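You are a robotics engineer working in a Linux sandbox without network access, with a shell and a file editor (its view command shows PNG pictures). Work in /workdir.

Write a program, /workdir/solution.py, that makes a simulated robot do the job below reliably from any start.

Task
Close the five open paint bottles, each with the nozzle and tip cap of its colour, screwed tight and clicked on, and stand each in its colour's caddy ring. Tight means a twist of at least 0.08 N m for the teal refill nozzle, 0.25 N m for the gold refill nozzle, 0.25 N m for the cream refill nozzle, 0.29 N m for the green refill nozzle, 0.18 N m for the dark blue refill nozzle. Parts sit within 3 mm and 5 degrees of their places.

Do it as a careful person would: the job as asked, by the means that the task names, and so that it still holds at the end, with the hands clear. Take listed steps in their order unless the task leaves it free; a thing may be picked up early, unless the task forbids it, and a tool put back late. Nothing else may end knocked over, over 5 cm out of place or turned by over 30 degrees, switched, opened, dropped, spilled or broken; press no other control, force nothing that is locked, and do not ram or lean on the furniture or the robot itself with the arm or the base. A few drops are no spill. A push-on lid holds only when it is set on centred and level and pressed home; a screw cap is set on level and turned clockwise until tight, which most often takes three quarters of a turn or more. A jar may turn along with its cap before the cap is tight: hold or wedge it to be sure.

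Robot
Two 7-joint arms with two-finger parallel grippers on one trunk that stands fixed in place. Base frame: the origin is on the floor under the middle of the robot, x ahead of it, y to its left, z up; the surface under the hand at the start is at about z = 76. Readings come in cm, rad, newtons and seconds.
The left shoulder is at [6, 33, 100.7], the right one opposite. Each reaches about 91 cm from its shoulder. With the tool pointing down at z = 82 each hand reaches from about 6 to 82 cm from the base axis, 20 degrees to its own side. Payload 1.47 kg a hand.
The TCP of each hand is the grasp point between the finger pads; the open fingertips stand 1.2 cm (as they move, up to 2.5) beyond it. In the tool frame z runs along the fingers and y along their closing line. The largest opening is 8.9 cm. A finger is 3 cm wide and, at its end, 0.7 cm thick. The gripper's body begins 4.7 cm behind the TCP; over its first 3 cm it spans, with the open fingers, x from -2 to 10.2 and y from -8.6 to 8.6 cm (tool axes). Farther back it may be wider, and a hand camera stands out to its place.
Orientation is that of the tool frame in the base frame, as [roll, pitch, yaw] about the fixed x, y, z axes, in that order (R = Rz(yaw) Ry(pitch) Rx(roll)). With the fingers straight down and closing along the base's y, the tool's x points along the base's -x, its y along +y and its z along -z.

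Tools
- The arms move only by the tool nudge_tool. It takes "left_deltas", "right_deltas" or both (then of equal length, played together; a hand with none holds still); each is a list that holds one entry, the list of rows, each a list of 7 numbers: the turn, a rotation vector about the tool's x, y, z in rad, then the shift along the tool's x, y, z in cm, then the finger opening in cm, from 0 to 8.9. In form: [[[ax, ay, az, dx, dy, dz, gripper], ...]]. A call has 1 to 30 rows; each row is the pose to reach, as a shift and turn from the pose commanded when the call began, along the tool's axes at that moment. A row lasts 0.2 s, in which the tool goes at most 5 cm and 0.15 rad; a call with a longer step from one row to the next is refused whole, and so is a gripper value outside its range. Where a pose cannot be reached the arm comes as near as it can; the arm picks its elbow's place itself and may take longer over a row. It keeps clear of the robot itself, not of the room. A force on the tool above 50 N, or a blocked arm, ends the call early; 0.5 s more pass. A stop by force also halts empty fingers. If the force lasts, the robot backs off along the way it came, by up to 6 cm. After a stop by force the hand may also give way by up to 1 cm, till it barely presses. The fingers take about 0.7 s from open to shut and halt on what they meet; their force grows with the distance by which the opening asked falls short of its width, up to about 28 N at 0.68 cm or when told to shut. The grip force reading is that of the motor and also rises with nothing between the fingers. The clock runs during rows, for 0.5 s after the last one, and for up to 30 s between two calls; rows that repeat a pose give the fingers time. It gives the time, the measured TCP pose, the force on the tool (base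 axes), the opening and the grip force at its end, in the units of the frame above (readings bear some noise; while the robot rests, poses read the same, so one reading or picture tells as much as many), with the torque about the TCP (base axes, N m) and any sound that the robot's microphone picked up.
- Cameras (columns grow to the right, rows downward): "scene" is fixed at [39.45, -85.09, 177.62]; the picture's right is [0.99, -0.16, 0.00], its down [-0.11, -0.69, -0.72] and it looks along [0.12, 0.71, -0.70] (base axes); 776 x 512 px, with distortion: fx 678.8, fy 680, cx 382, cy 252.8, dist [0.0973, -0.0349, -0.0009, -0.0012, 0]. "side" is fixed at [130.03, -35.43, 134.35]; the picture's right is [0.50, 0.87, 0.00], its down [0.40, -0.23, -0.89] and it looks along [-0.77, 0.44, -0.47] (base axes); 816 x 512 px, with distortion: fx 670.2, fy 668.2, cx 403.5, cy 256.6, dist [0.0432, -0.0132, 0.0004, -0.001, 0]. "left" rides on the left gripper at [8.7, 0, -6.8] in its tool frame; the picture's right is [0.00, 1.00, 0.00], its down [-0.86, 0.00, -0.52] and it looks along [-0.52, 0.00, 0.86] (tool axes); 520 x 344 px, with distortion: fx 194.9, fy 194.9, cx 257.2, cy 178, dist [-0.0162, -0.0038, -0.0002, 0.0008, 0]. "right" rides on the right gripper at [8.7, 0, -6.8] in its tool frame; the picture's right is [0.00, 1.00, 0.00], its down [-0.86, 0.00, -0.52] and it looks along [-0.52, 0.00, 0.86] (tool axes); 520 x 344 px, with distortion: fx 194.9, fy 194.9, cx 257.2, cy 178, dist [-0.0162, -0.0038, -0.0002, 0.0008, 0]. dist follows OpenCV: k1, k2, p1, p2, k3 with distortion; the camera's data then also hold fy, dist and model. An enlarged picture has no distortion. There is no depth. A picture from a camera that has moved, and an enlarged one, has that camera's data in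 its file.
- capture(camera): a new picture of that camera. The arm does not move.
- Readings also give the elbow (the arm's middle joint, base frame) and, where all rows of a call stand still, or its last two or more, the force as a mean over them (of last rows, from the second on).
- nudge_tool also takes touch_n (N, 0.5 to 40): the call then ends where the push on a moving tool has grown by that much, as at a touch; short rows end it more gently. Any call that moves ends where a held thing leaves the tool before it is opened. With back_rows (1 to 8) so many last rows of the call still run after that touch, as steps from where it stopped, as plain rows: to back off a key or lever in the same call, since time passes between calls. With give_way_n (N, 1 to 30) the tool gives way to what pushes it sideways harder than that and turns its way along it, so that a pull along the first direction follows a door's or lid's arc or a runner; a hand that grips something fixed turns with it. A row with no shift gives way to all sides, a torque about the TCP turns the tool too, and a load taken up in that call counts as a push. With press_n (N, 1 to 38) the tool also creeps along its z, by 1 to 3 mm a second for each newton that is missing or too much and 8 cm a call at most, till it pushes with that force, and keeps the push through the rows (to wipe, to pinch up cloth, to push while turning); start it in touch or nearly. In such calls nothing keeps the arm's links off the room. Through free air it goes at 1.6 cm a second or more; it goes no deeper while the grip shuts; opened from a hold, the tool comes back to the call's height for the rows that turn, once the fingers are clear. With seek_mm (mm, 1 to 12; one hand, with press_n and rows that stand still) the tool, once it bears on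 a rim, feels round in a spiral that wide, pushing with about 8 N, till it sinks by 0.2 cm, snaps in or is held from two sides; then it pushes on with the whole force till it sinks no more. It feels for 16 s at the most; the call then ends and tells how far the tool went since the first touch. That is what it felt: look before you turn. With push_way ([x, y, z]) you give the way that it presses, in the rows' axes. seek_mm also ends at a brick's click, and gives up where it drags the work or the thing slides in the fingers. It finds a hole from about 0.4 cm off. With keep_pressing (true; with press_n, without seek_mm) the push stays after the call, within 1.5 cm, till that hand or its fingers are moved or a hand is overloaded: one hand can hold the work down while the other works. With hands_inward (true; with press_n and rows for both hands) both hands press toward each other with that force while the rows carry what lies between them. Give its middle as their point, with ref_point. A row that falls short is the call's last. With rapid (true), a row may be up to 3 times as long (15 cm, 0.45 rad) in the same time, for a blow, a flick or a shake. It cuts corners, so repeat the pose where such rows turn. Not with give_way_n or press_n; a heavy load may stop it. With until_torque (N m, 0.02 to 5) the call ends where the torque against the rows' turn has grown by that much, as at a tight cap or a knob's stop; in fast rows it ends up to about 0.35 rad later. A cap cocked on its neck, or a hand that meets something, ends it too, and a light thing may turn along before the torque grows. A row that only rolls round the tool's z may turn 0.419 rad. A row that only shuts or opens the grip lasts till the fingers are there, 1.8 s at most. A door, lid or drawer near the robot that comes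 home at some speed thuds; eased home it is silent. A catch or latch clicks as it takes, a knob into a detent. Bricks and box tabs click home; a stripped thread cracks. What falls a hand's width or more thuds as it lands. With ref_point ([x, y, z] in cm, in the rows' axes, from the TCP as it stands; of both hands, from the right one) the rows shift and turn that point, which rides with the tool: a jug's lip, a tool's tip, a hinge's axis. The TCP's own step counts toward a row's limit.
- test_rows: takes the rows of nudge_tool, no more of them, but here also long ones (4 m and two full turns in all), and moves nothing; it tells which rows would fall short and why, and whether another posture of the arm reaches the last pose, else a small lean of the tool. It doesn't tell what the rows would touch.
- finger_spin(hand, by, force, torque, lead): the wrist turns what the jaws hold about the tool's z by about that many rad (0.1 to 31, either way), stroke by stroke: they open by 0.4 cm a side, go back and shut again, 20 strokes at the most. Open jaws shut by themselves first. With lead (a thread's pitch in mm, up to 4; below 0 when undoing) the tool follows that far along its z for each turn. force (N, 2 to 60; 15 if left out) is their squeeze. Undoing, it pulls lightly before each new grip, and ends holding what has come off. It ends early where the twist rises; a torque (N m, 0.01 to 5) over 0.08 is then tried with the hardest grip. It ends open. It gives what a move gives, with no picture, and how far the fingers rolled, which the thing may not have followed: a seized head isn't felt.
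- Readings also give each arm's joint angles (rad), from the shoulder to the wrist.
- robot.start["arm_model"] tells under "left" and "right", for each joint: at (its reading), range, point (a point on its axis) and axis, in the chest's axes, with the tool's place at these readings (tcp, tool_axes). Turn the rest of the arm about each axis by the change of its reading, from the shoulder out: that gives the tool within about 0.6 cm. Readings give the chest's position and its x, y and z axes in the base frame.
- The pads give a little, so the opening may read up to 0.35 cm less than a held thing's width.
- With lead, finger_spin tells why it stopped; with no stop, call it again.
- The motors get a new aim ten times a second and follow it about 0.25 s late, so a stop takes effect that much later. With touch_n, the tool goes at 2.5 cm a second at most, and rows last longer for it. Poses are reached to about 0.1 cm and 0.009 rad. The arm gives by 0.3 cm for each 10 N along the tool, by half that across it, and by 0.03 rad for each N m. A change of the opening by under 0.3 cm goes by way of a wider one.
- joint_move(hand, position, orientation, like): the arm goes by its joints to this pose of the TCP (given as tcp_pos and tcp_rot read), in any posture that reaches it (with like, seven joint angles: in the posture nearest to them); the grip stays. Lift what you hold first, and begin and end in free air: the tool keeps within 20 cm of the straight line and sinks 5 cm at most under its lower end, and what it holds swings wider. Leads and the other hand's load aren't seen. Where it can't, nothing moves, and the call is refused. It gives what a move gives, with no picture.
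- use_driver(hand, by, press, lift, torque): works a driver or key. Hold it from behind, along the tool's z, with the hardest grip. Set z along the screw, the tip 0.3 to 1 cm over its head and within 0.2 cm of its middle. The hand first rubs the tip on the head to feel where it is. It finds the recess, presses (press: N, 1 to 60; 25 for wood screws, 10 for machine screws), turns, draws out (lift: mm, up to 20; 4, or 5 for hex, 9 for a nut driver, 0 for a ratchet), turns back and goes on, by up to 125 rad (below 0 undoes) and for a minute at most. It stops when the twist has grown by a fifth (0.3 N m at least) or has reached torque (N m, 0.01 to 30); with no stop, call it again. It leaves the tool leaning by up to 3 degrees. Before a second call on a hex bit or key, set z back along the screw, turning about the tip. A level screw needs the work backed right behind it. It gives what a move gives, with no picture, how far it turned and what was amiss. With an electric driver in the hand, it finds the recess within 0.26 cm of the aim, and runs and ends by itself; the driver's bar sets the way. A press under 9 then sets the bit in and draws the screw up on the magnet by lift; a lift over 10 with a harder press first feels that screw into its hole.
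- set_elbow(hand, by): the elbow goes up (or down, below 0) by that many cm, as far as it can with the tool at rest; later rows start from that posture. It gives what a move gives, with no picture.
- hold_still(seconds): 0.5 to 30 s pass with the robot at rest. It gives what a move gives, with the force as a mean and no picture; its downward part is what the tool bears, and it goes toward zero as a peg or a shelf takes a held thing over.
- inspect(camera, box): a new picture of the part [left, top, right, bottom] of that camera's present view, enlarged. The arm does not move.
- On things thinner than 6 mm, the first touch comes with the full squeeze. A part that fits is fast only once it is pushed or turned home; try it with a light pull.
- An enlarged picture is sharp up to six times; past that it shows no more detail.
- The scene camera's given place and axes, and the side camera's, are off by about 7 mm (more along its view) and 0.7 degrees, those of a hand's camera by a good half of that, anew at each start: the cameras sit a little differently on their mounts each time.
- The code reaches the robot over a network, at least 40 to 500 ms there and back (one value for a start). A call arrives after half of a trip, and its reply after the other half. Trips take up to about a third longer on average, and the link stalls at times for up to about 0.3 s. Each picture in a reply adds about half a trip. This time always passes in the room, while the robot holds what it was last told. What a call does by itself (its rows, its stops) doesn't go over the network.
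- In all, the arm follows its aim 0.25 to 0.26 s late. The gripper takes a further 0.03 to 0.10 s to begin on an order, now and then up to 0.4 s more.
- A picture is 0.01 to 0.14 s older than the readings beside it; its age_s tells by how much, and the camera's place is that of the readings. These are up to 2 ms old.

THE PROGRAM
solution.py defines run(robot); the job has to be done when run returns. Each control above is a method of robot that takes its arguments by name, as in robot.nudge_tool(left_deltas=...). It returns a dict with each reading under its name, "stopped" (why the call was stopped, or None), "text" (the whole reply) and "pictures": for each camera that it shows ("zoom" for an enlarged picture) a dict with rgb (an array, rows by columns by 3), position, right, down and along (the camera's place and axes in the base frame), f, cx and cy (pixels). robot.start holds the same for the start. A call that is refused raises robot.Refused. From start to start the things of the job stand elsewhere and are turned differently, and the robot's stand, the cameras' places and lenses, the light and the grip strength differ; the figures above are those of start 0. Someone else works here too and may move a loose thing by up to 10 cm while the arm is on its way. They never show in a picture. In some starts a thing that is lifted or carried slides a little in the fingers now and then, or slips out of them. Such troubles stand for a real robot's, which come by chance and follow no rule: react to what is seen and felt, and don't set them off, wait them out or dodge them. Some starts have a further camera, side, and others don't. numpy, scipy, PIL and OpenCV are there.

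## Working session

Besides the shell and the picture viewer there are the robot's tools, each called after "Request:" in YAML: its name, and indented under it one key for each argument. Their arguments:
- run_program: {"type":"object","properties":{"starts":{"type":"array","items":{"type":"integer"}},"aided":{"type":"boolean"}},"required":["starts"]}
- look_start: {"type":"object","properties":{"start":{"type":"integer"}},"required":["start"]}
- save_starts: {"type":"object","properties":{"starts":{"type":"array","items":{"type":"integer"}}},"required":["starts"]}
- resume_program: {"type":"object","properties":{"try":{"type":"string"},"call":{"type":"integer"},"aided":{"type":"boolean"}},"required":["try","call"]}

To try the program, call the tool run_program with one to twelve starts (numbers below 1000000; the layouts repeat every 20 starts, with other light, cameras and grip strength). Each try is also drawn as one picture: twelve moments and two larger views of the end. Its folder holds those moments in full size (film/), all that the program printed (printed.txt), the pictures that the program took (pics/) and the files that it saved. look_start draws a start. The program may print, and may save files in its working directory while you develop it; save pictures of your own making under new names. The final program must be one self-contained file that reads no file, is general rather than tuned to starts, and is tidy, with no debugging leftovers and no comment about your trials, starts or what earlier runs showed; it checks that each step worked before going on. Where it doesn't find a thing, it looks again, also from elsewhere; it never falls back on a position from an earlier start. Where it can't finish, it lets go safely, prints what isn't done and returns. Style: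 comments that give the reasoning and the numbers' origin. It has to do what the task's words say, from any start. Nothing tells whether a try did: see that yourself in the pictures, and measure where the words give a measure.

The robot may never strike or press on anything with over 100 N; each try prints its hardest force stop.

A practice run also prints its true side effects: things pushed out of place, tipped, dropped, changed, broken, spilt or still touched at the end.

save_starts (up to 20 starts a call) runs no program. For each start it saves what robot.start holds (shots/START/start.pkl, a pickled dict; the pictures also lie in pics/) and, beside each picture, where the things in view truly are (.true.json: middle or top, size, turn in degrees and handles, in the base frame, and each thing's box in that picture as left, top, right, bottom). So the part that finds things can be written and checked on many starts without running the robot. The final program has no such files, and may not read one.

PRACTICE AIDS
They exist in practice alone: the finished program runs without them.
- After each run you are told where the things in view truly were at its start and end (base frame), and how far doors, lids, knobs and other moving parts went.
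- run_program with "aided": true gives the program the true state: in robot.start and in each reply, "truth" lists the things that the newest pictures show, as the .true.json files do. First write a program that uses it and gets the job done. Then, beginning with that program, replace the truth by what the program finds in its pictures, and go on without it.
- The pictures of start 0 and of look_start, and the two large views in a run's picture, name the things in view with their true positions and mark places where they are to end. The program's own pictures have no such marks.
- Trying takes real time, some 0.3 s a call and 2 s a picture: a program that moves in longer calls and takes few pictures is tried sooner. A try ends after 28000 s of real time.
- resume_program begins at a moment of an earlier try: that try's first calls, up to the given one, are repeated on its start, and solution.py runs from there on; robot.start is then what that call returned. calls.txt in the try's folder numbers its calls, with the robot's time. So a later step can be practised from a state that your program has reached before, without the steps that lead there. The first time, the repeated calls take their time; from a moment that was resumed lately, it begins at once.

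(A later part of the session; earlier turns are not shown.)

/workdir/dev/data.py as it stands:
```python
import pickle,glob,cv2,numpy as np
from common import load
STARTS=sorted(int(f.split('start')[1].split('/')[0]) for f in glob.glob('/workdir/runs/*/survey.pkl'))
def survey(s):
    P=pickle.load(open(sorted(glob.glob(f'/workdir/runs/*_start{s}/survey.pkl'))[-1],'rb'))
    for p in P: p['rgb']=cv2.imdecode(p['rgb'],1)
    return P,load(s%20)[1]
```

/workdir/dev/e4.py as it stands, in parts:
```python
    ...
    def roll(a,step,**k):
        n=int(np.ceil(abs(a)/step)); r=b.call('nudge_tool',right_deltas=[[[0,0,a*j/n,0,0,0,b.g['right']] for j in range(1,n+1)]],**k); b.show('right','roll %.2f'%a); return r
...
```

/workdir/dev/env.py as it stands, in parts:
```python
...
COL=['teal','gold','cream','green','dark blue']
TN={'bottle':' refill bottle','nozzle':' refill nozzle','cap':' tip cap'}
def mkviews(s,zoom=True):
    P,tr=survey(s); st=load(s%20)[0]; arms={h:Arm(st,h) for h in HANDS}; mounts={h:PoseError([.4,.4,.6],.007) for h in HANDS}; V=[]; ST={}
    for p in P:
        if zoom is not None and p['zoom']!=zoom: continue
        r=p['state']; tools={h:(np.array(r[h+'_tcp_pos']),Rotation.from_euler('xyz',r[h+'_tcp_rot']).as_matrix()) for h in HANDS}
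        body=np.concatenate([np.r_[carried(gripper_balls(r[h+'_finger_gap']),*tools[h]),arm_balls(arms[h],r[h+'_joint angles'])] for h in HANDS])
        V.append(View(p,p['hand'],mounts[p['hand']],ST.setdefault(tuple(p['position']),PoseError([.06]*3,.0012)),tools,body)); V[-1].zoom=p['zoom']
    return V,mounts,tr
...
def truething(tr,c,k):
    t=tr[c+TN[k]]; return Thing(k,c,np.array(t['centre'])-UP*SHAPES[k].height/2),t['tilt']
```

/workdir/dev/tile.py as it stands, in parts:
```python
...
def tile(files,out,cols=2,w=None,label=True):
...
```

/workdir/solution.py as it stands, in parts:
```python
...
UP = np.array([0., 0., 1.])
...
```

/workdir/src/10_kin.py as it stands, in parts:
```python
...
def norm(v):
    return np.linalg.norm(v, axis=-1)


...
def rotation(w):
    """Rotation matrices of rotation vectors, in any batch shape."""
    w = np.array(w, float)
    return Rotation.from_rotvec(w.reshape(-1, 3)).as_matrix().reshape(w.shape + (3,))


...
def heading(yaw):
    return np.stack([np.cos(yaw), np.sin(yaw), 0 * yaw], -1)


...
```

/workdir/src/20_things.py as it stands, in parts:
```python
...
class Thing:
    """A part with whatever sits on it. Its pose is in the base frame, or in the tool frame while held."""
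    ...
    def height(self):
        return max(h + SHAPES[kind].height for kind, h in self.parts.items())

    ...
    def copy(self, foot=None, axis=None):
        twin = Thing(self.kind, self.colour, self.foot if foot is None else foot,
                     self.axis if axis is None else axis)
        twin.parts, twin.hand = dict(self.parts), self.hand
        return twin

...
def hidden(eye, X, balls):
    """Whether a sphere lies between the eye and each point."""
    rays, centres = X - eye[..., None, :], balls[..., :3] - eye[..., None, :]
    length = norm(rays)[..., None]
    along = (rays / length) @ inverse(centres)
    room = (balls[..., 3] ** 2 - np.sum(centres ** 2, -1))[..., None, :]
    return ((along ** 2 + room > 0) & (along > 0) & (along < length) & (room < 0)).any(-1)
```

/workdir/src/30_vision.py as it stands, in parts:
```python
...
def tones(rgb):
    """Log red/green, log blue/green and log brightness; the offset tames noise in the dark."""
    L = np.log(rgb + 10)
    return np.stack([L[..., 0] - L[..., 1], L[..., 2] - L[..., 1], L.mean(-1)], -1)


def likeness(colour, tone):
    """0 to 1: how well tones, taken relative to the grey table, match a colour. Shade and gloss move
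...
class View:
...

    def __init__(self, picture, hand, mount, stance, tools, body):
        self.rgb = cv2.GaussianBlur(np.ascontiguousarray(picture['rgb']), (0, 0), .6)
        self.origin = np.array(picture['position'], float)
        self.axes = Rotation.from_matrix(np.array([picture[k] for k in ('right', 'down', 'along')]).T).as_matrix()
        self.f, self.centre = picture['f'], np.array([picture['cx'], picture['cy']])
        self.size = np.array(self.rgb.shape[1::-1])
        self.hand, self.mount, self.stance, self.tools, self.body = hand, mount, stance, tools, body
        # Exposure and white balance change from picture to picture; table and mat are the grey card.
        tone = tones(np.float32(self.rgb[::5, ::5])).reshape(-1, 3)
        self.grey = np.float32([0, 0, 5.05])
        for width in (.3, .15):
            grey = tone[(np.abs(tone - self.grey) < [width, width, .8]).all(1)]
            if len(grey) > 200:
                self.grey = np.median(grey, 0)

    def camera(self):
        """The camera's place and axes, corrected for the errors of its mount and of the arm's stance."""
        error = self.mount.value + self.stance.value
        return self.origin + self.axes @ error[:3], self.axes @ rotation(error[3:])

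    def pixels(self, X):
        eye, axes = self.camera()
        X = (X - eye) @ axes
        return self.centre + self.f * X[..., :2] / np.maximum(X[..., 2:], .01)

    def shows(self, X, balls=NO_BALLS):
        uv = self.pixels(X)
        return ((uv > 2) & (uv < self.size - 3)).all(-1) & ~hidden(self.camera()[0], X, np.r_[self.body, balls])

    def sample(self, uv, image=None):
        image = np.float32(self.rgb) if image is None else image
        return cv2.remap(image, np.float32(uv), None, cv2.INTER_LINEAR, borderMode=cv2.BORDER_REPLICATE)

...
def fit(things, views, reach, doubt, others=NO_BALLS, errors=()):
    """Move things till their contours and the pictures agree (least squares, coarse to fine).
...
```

View /workdir/v/a.png

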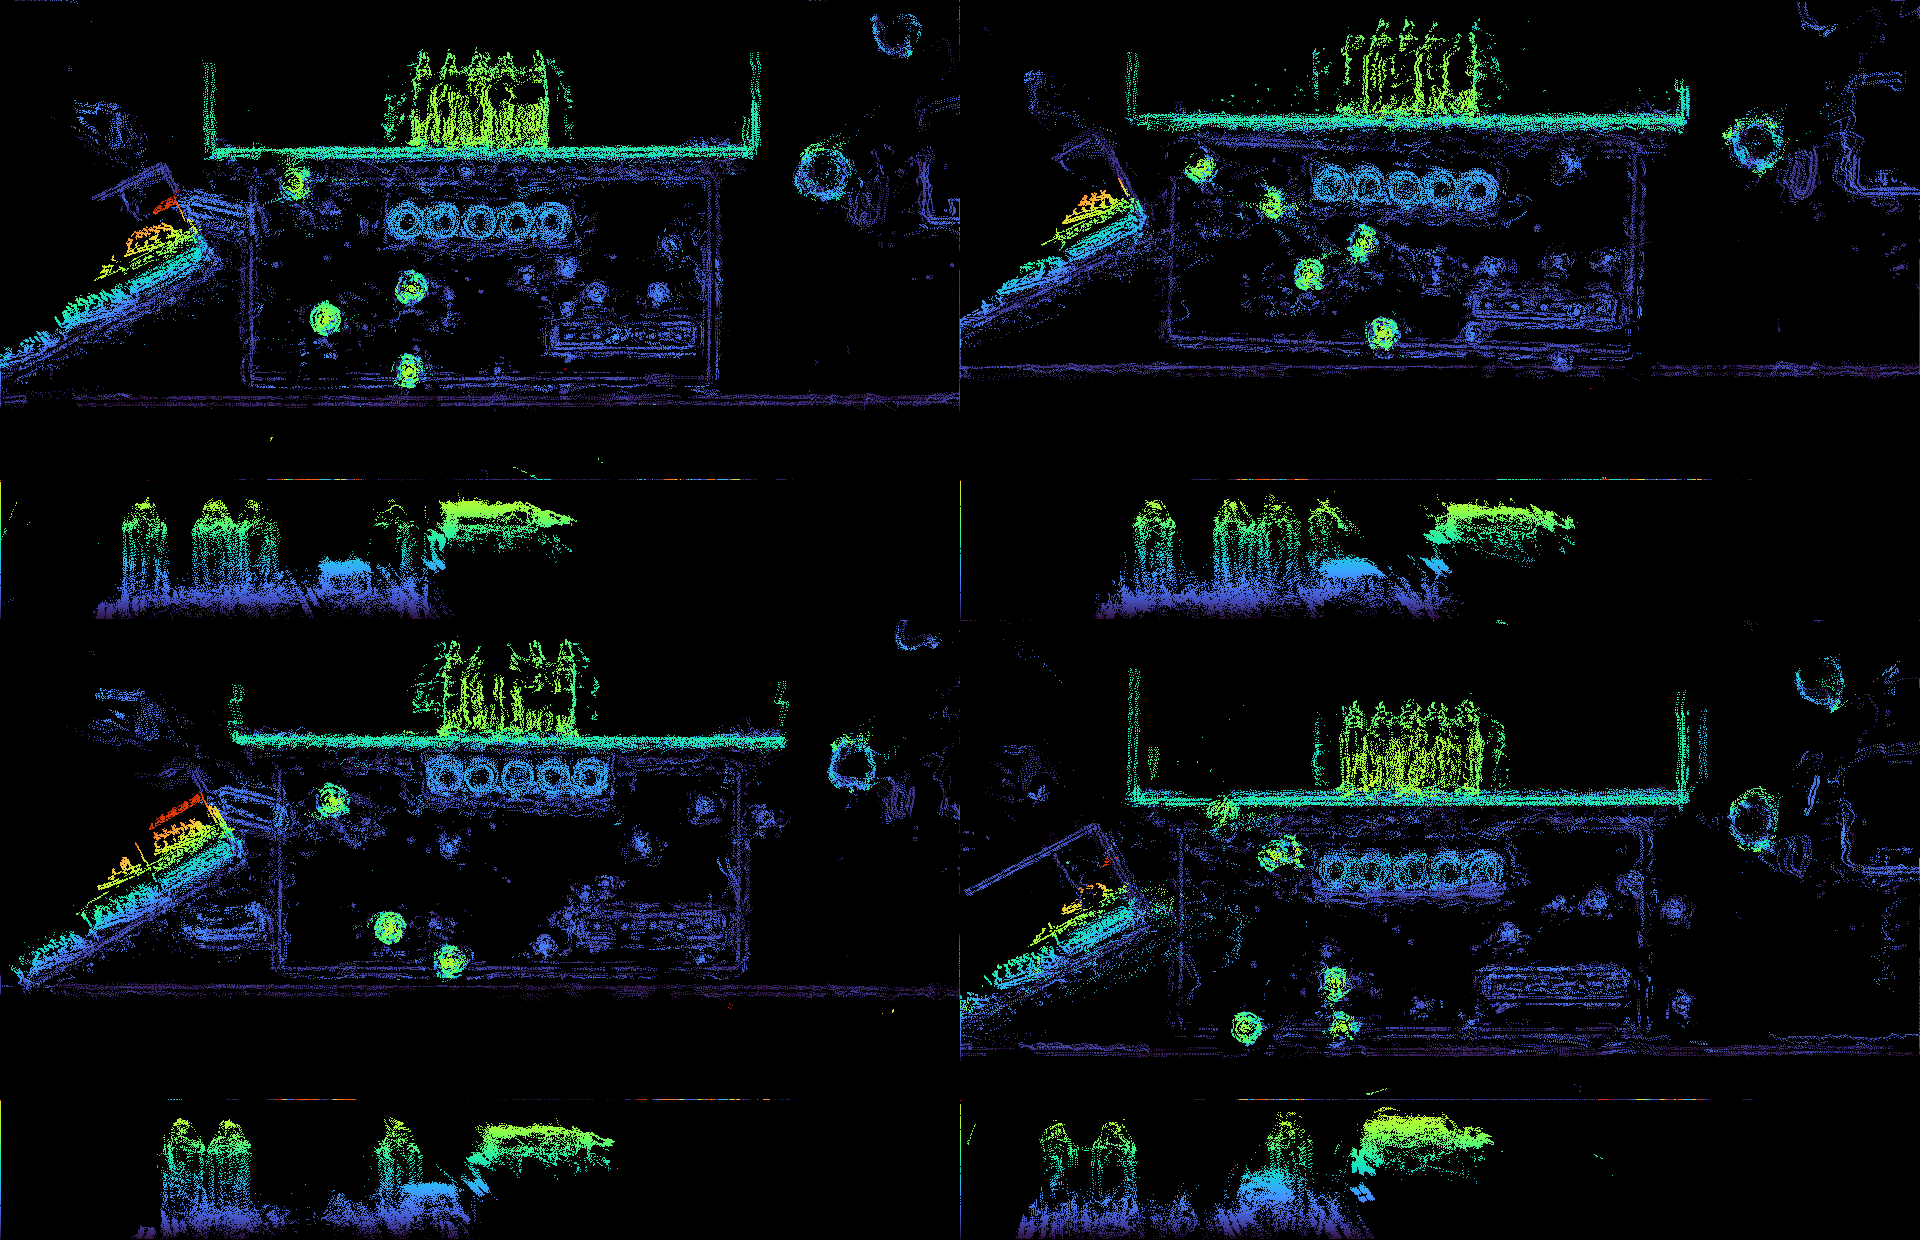

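```bash
cd /workdir; cat > src/40_find.py <<'E'
# ---------------------------------------------------------------- finding things

class Box:
    """An upright box, turned about the vertical."""

    def __init__(self, middle, yaw, length, width, bottom, top):
        self.middle, self.axes = np.r_[middle[:2], (bottom + top) / 2], rotation(UP * yaw)
        self.half, self.top = np.array([length, width, top - bottom]) / 2, top

    def distance(self, X):
        d = np.abs((X - self.middle) @ self.axes) - self.half
        return norm(np.maximum(d, 0)) + np.minimum(d.max(-1), 0)

    def inset(self, X):
        """How far inside the box's outline, seen from above, points are."""
        return (self.half[:2] - np.abs((X[..., :2] - self.middle[:2]) @ self.axes[:2, :2])).min(-1)

    def hides(self, eye, X):
        start, rays = (eye - self.middle) @ self.axes, (X - eye) @ self.axes + 1e-9
        one, two = (-self.half - start) / rays, (self.half - start) / rays
        return np.maximum(np.minimum(one, two).max(-1), 0) < np.minimum(np.maximum(one, two).min(-1), 1)


class TopView:
    """The table seen from above, made by averaging many pictures at some height. What is at that
    height comes out sharp and strong; what is higher or lower is smeared out by the parallax."""
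    CELL = .3

    def __init__(self, views):
        self.views, self.layers = views, {}
        self.x, self.y = np.arange(22, 96, self.CELL), np.arange(-69, 72, self.CELL)

    def grid(self, z):
        return np.stack(np.broadcast_arrays(self.x[:, None], self.y, z), -1)

    def average(self, z, measure):
        """The mean over the views of measure(view, tones), which gives a stack of images."""
        X, total = self.grid(z), 0
        count = np.zeros(X.shape[:2], np.float32)
        for view in self.views:
            coarse = X[::4, ::4]
            seen = view.shows(coarse.reshape(-1, 3)).reshape(coarse.shape[:2])
            if seen.any():
                rows, columns = (np.flatnonzero(seen.any(k)) * 4 for k in (1, 0))
                part = np.s_[rows[0]:rows[-1] + 1, columns[0]:columns[-1] + 1]
                uv = view.pixels(X[part])
                seen = np.kron(seen, np.ones((4, 4), bool))[part] & ((uv > 0) & (uv < view.size - 1)).all(-1)
                images = np.array(measure(view, tones(view.sample(uv))))
                total = np.zeros((len(images),) + count.shape, np.float32) if np.isscalar(total) else total
                total[(..., *part)] += seen * images
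                count[part] += seen
        return total / (count + .3)

    def layer(self, h):
        """For each colour, the mean likeness at h above the table."""
        if h not in self.layers:
            names = COLOURS + ('black',)
            means = self.average(TABLE + h, lambda view, tone: [likeness(c, tone - view.grey) for c in names])
            self.layers[h] = dict(zip(names, means))
        return self.layers[h]

    def blur(self, image, cm):
        return cv2.GaussianBlur(image, (0, 0), cm / self.CELL)

    def guesses(self, kind, colour, allowed):
        """Where the middle of such a thing might be, the likeliest places first."""
        if kind == 'bottle':
            low, mid, high = (self.layer(h)[colour] for h in (2.6, 5.1, 9))
            maps, inner, outer = [(low + mid + high) / 3, low - high], 1.8, 6
        elif kind == 'nozzle':
            maps = [np.sqrt(self.blur(self.layer(h)[colour], .7) * self.blur(self.layer(h)['black'], .7))
                    for h in (1.8, 1.)]
            inner, outer = .4, 2.5
        else:
            maps, inner, outer = [self.layer(h)[colour] for h in (1.8, 1., 3.3)], .3, 1.2
        score = np.max([self.blur(image, inner) - self.blur(image, outer) for image in maps], 0)
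        top = np.argwhere((score == ndimage.maximum_filter(score, int(5 * inner / self.CELL))) & (score > .02))
        top = top[np.argsort(-score[tuple(top.T)])][:300]
        places = np.c_[self.x[top[:, 0]], self.y[top[:, 1]], np.full(len(top), TABLE + 1.5)]
        return places[allowed(places)]

    def rings(self):
        """The caddy's row of rings, at the place and direction where all five rims show best."""
        r = self.CELL * np.hypot(*np.mgrid[-15:16, -15:16])
        rim, round_it = np.abs(r - 2.55) < .25, np.abs(r - 3.7) < .5
        kernel = np.float32(rim / rim.sum() - .5 * round_it / round_it.sum())
        maps = [self.blur(cv2.filter2D(self.layer(5.1)[colour], -1, kernel), .3) for colour in COLOURS]
        best = []
        for yaw in np.radians(np.arange(0, 360, 2.)):
            step = heading(yaw)[:2] * RING_PITCH / self.CELL
            score = sum(np.roll(m, np.int32(np.round((2 - k) * step)), (0, 1)) for k, m in enumerate(maps))
            best.append((score.max(), yaw, *np.unravel_index(score.argmax(), score.shape)))
        _, yaw, i, j = max(best)
        middle = np.array([self.x[i], self.y[j], TABLE + MAT + CADDY_BASE])
        return [Thing('ring', colour, middle + (k - 2) * RING_PITCH * heading(yaw))
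                for k, colour in enumerate(COLOURS)]

    def slab(self, mask, top):
        """The box round the largest patch of a mask, or None."""
        labels, count = ndimage.label(ndimage.binary_opening(mask, np.ones((5, 5))))
        if not count:
            return None
        cells = np.argwhere(labels == 1 + np.bincount(labels.ravel())[1:].argmax())
        (i, j), size, angle = cv2.minAreaRect(np.float32(cells))
        return Box([self.x[0] + i * self.CELL, self.y[0] + j * self.CELL], np.radians(angle + 90 * (size[1] > size[0])),
                   *(self.CELL * (np.sort(size)[::-1] + 1)), TABLE - 1, top)

    def mat(self):
        """The mat is the large patch that is bluer than the table, by about 0.15 in log blue/red."""
        def measure(view, tone):
            grey = (np.abs(tone - view.grey) < [.15, .2, .7]).all(-1)
            return [grey, grey * (tone[..., 1] - tone[..., 0])]
        share, blue = self.average(TABLE + MAT, measure)
        blue = self.blur(blue, .3) / (self.blur(share, .3) + .01)
        plain = (share > .5) & (self.grid(0.)[..., 0] < 80)
        low, high = np.percentile(blue[plain], [25, 85])
        return self.slab(plain & (blue > (low + high) / 2), TABLE + MAT)

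    def strip(self, free):
        """The wooden peg strip: the largest patch of wood among the grid cells that `free` allows."""
        def measure(view, tone):
            red, blue, _ = np.moveaxis(tone - view.grey, -1, 0)
            return [(red > .12) & (blue < -.12)]
        z = TABLE + MAT + STRIP
        return self.slab((self.average(z, measure)[0] > .55) & free(self.grid(z)), z)


# Thicknesses and spacings in cm, measured in the pictures.
MAT, STRIP, CADDY_BASE, RING_PITCH = .8, .8, 1.2, 6.


def stereo(views):
    """Points on edges and texture, from three wide views a few cm apart (a plane sweep)."""
    def detail(view):
        light = np.log(np.float32(view.rgb[:240]).mean(-1) + 10)
        return cv2.GaussianBlur(light, (0, 0), .7) - cv2.GaussianBlur(light, (0, 0), 3)

    def lens(view):
        return np.array([[view.f, 0, view.centre[0]], [0, view.f, view.centre[1]], [0, 0, 1]])

    first, (eye, axes), (own, *others) = views[0], views[0].camera(), map(detail, views)
    v, u = np.nonzero(cv2.Canny(np.uint8(np.clip(128 + 300 * own, 0, 255)), 25, 50))
    # Inverse depths from 110 to 11 cm, in steps of about half a pixel of parallax.
    nearness = np.arange(1 / 110, 1 / 11, 1 / 1100)
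    cost = np.zeros((len(nearness), len(u)), np.float32)
    for view, other in zip(views[1:], others):
        origin, frame = view.camera()
        for k, near in enumerate(nearness):
            H = lens(view) @ frame.T @ (axes + near * np.outer(eye - origin, UP)) @ np.linalg.inv(lens(first))
            moved = cv2.warpPerspective(other, H, own.shape[::-1], flags=cv2.INTER_LINEAR | cv2.WARP_INVERSE_MAP)
            cost[k] += cv2.blur((moved - own) ** 2, (7, 7))[v, u]
    k, n = np.clip(cost.argmin(0), 1, len(cost) - 2), np.arange(len(u))
    before, best, after = cost[k - 1, n], cost[k, n], cost[k + 1, n]
    rival = np.where(np.abs(np.arange(len(cost))[:, None] - k) > 4, cost, np.inf).min(0)
    near = nearness[k] + np.clip(.5 * (before - after) / (before + after - 2 * best + 1e-9), -1, 1) / 1100
    X = eye + np.c_[(np.c_[u, v] - first.centre) / first.f, np.ones(len(u))] / near[:, None] @ axes.T
    X = X[(best < .35 * rival) & (best < .5 * cv2.blur(own ** 2, (7, 7))[v, u]) & (X[:, 2] > TABLE + 2.5)]
    return X[np.all([view.shows(X) for view in views], 0)]


def find_board(points, views):
    """The raised board behind the mat: its front is the longest straight edge 7 to 11 cm up."""
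    X = points[np.abs(points[:, 2] - TABLE - 9) < 2]
    cells = np.unique(np.round(X[:, :2] * 2), axis=0) / 2
    lines = []
    for yaw in np.radians(np.arange(-30, 30, .5)):
        counts, edges = np.histogram(cells @ heading(yaw)[:2], np.arange(20, 110, .5))
        counts = np.convolve(counts, [1, 1, 1], 'same')
        lines.append((counts.max(), yaw, edges[counts.argmax()] + .25))
    count, yaw, depth = max(lines)
    if count < 100:
        return None
    X = X[np.abs(X @ heading(yaw) - depth) < 1]
    along = heading(yaw + np.pi / 2)
    ends, top = np.percentile(X @ along, [.5, 99.5]), np.median(X[:, 2])
    # Stereo is good to 1 cm. The views from all round sharpen that: near each end, look for the line
    # where the lit top meets the darker front in all of them.
    dx, dz = np.meshgrid(np.arange(-1.5, 1.5, .1), np.arange(-1.5, 1.5, .1))
    found = []
    for part in (.25, .75):
        middle = heading(yaw) * depth + along * (ends[0] + part * np.ptp(ends)) + UP * top
        lines = middle + dx[..., None] * heading(yaw) + dz[..., None] * UP
        lines = lines.reshape(-1, 1, 3) + np.linspace(-10, 10, 15)[:, None] * along
        score = np.zeros(len(lines))
        for view in views:
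            seen = view.shows(lines[len(lines) // 2])
            lit, dark = (tones(view.sample(view.pixels(lines + s * (heading(yaw) + UP))))[..., 2] for s in (.15, -.15))
            score += np.clip(lit - dark, 0, .25) @ seen
        found.append(lines[score.argmax()].mean(0))
    yaw = np.arctan2(found[0][0] - found[1][0], found[1][1] - found[0][1])
    front = np.mean(found, 0)
    # It is some 30 cm deep and 3.3 cm thick.
    return Box(front + 15 * heading(yaw), yaw, 30, np.ptp(ends) + 1, front[2] - 3.3, front[2])
E
python - <<'E'
p='/workdir/src/30_vision.py'; s=open(p).read()
s=s.replace('''        uv = self.pixels(X)
        return ((uv > 2) & (uv < self.size - 3)).all(-1) & ~hidden(self.camera()[0], X, np.r_[self.body, balls])''','''        """Whether points are in the picture, and not behind the robot, a wall or one of the spheres."""
        uv, eye = self.pixels(X), self.camera()[0]
        seen = ((uv > 2) & (uv < self.size - 3)).all(-1)
        seen[seen] = ~hidden(eye, X[seen], np.r_[self.body, balls])
        for wall in self.walls:
            seen &= ~wall.hides(eye, X)
        return seen''')
s=s.replace("def __init__(self, picture, hand, mount, stance, tools, body):","def __init__(self, picture, hand, mount, stance, tools, body, walls):")
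s=s.replace("self.hand, self.mount, self.stance, self.tools, self.body = hand, mount, stance, tools, body","""self.hand, self.mount, self.stance, self.tools, self.walls = hand, mount, stance, tools, walls
        depth = (body[:, :3] - self.origin) @ self.axes[:, 2]
        margin = self.f * (2 * body[:, 3:] + 1) / np.maximum(depth, .01)[:, None]
        self.body = body[(depth > 0) & (np.abs(self.pixels(body[:, :3]) - self.size / 2) < self.size / 2 + margin).all(1)]""")
s=s.replace('''    def sample(self, uv, image=None):
        image = np.float32(self.rgb) if image is None else image
        return cv2.remap(image, np.float32(uv), None, cv2.INTER_LINEAR, borderMode=cv2.BORDER_REPLICATE)''','''    def sample(self, uv):
        return np.float32(cv2.remap(self.rgb, np.float32(uv), None, cv2.INTER_LINEAR, borderMode=cv2.BORDER_REPLICATE))''')
open(p,'w').write(s)
p='/workdir/dev/env.py'; s=open(p).read()
s=s.replace("tools,body));","tools,body,WL));").replace("ST={}","ST={}; WL=[]")
open(p,'w').write(s)
E
cat > /tmp/a.py <<'E'
exec(open('/workdir/dev/env.py').read())
ims=[]
def desc(b): return f"{b.middle[:2]} {np.degrees(np.arctan2(b.axes[1,0],b.axes[0,0])):.1f} {2*b.half[:2]} {b.top:.1f}" if b else None
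for s in STARTS:
    V,mounts,tr=mkviews(s,None); Z=[v for v in V if v.zoom]; W=[v for v in V if not v.zoom]; tv=TopView(Z)
    T=tv.rings()+[t for t,tilt in (truething(tr,c,k) for c in COL for k in TN) if tilt<2]; U=[2,2,.5,.001,.001,.001]
    fit(T,Z,1.2,U,errors=list(mounts.values()));fit(T,Z,.4,U,errors=[e for v in Z for e in (v.mount,v.stance)])
    t0=time.time(); X=np.concatenate([stereo(W[i:i+3]) for i in range(0,len(W),3)]); t1=time.time()
    b=find_board(X,Z); m=tv.mat(); a=np.radians(tr['bottle caddy']['yaw']); cb=Box(T[2].foot,a,31,7.6,76,78)
    sp=tv.strip(lambda X:(m.inset(X)>0)&(cb.inset(X)<-1.5))
    print(s,len(X),round(t1-t0,1),round(time.time()-t1,1),'board',desc(b),'mat',desc(m),'strip',desc(sp))
    for i in (3,16):
        v=Z[i]; im=v.rgb.copy()
        for bx in (b,m,sp):
            for zz in ([1,-1] if bx is b else [1]):
                c=np.array([[1,1,zz],[1,-1,zz],[-1,-1,zz],[-1,1,zz],[1,1,zz]])*bx.half@bx.axes.T+bx.middle
                for k in range(4):
                    for u in v.pixels(np.linspace(c[k],c[k+1],40)):
                        if np.abs(u).max()<999: cv2.circle(im,tuple(np.int32(u+.5).tolist()),1,(255,0,0),-1)
        ims.append(im)
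tile(ims,'v/a.png',4,490)
E
python /tmp/a.py 2>&1 | cut -c1-220
```

```text
121 32186 2.1 0.5 board [90.05 -2.13] 0.0 [ 30.   105.57] 84.4 mat [53.5  4.8] 90.0 [76.5 33.3] 76.8 strip [ 44.05 -19.05] 90.0 [22.8  3.6] 77.6
123 27913 1.7 0.5 board [95.2   2.85] 0.1 [ 30.   105.37] 84.4 mat [59.33 11.01] 88.4 [76.76 33.99] 76.8 strip [ 48.88 -12.31] 88.7 [23.16  3.95] 77.6
126 32883 1.9 0.6 board [ 95.15 -11.2 ] 0.0 [ 30.   105.17] 84.6 mat [57.88 -4.  ] 91.3 [76.94 33.65] 76.8 strip [ 48.84 -28.5 ] 91.3 [23.18  4.02] 77.6
130 32664 3.1 0.7 board [95.2  -9.67] -0.1 [ 30.   102.49] 84.5 mat [59.02 -5.75] 88.0 [76.88 34.51] 76.8 strip [ 48.3  -29.25] 88.3 [22.91  3.94] 77.6
132 32105 3.1 0.7 board [90.   -4.83] -0.1 [30.   93.43] 84.5 mat [54.61 -5.09] 88.8 [76.8  33.69] 76.8 strip [ 44.5 -28.8] 90.0 [23.1  3.9] 77.6
134 33178 2.5 0.7 board [94.94 -7.02] -0.6 [ 30.   106.35] 84.7 mat [58.9   0.15] 90.0 [76.8 33.9] 76.8 strip [ 49. -24.] 90.0 [23.1  3.9] 77.6
136 27952 3.0 0.7 board [84.8   3.32] 0.3 [ 30.   107.01] 84.7 mat [48.4  10.05] 90.0 [76.2 33.3] 76.8 strip [ 38.95 -14.1 ] 90.0 [23.1  3.6] 77.6
137 30454 2.6 0.7 board [89.86 -1.18] 0.1 [ 30.   104.58] 84.6 mat [53.04  4.27] 89.0 [76.88 33.71] 76.8 strip [ 43.  -19.5] 90.0 [23.1  3.9] 77.6
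```

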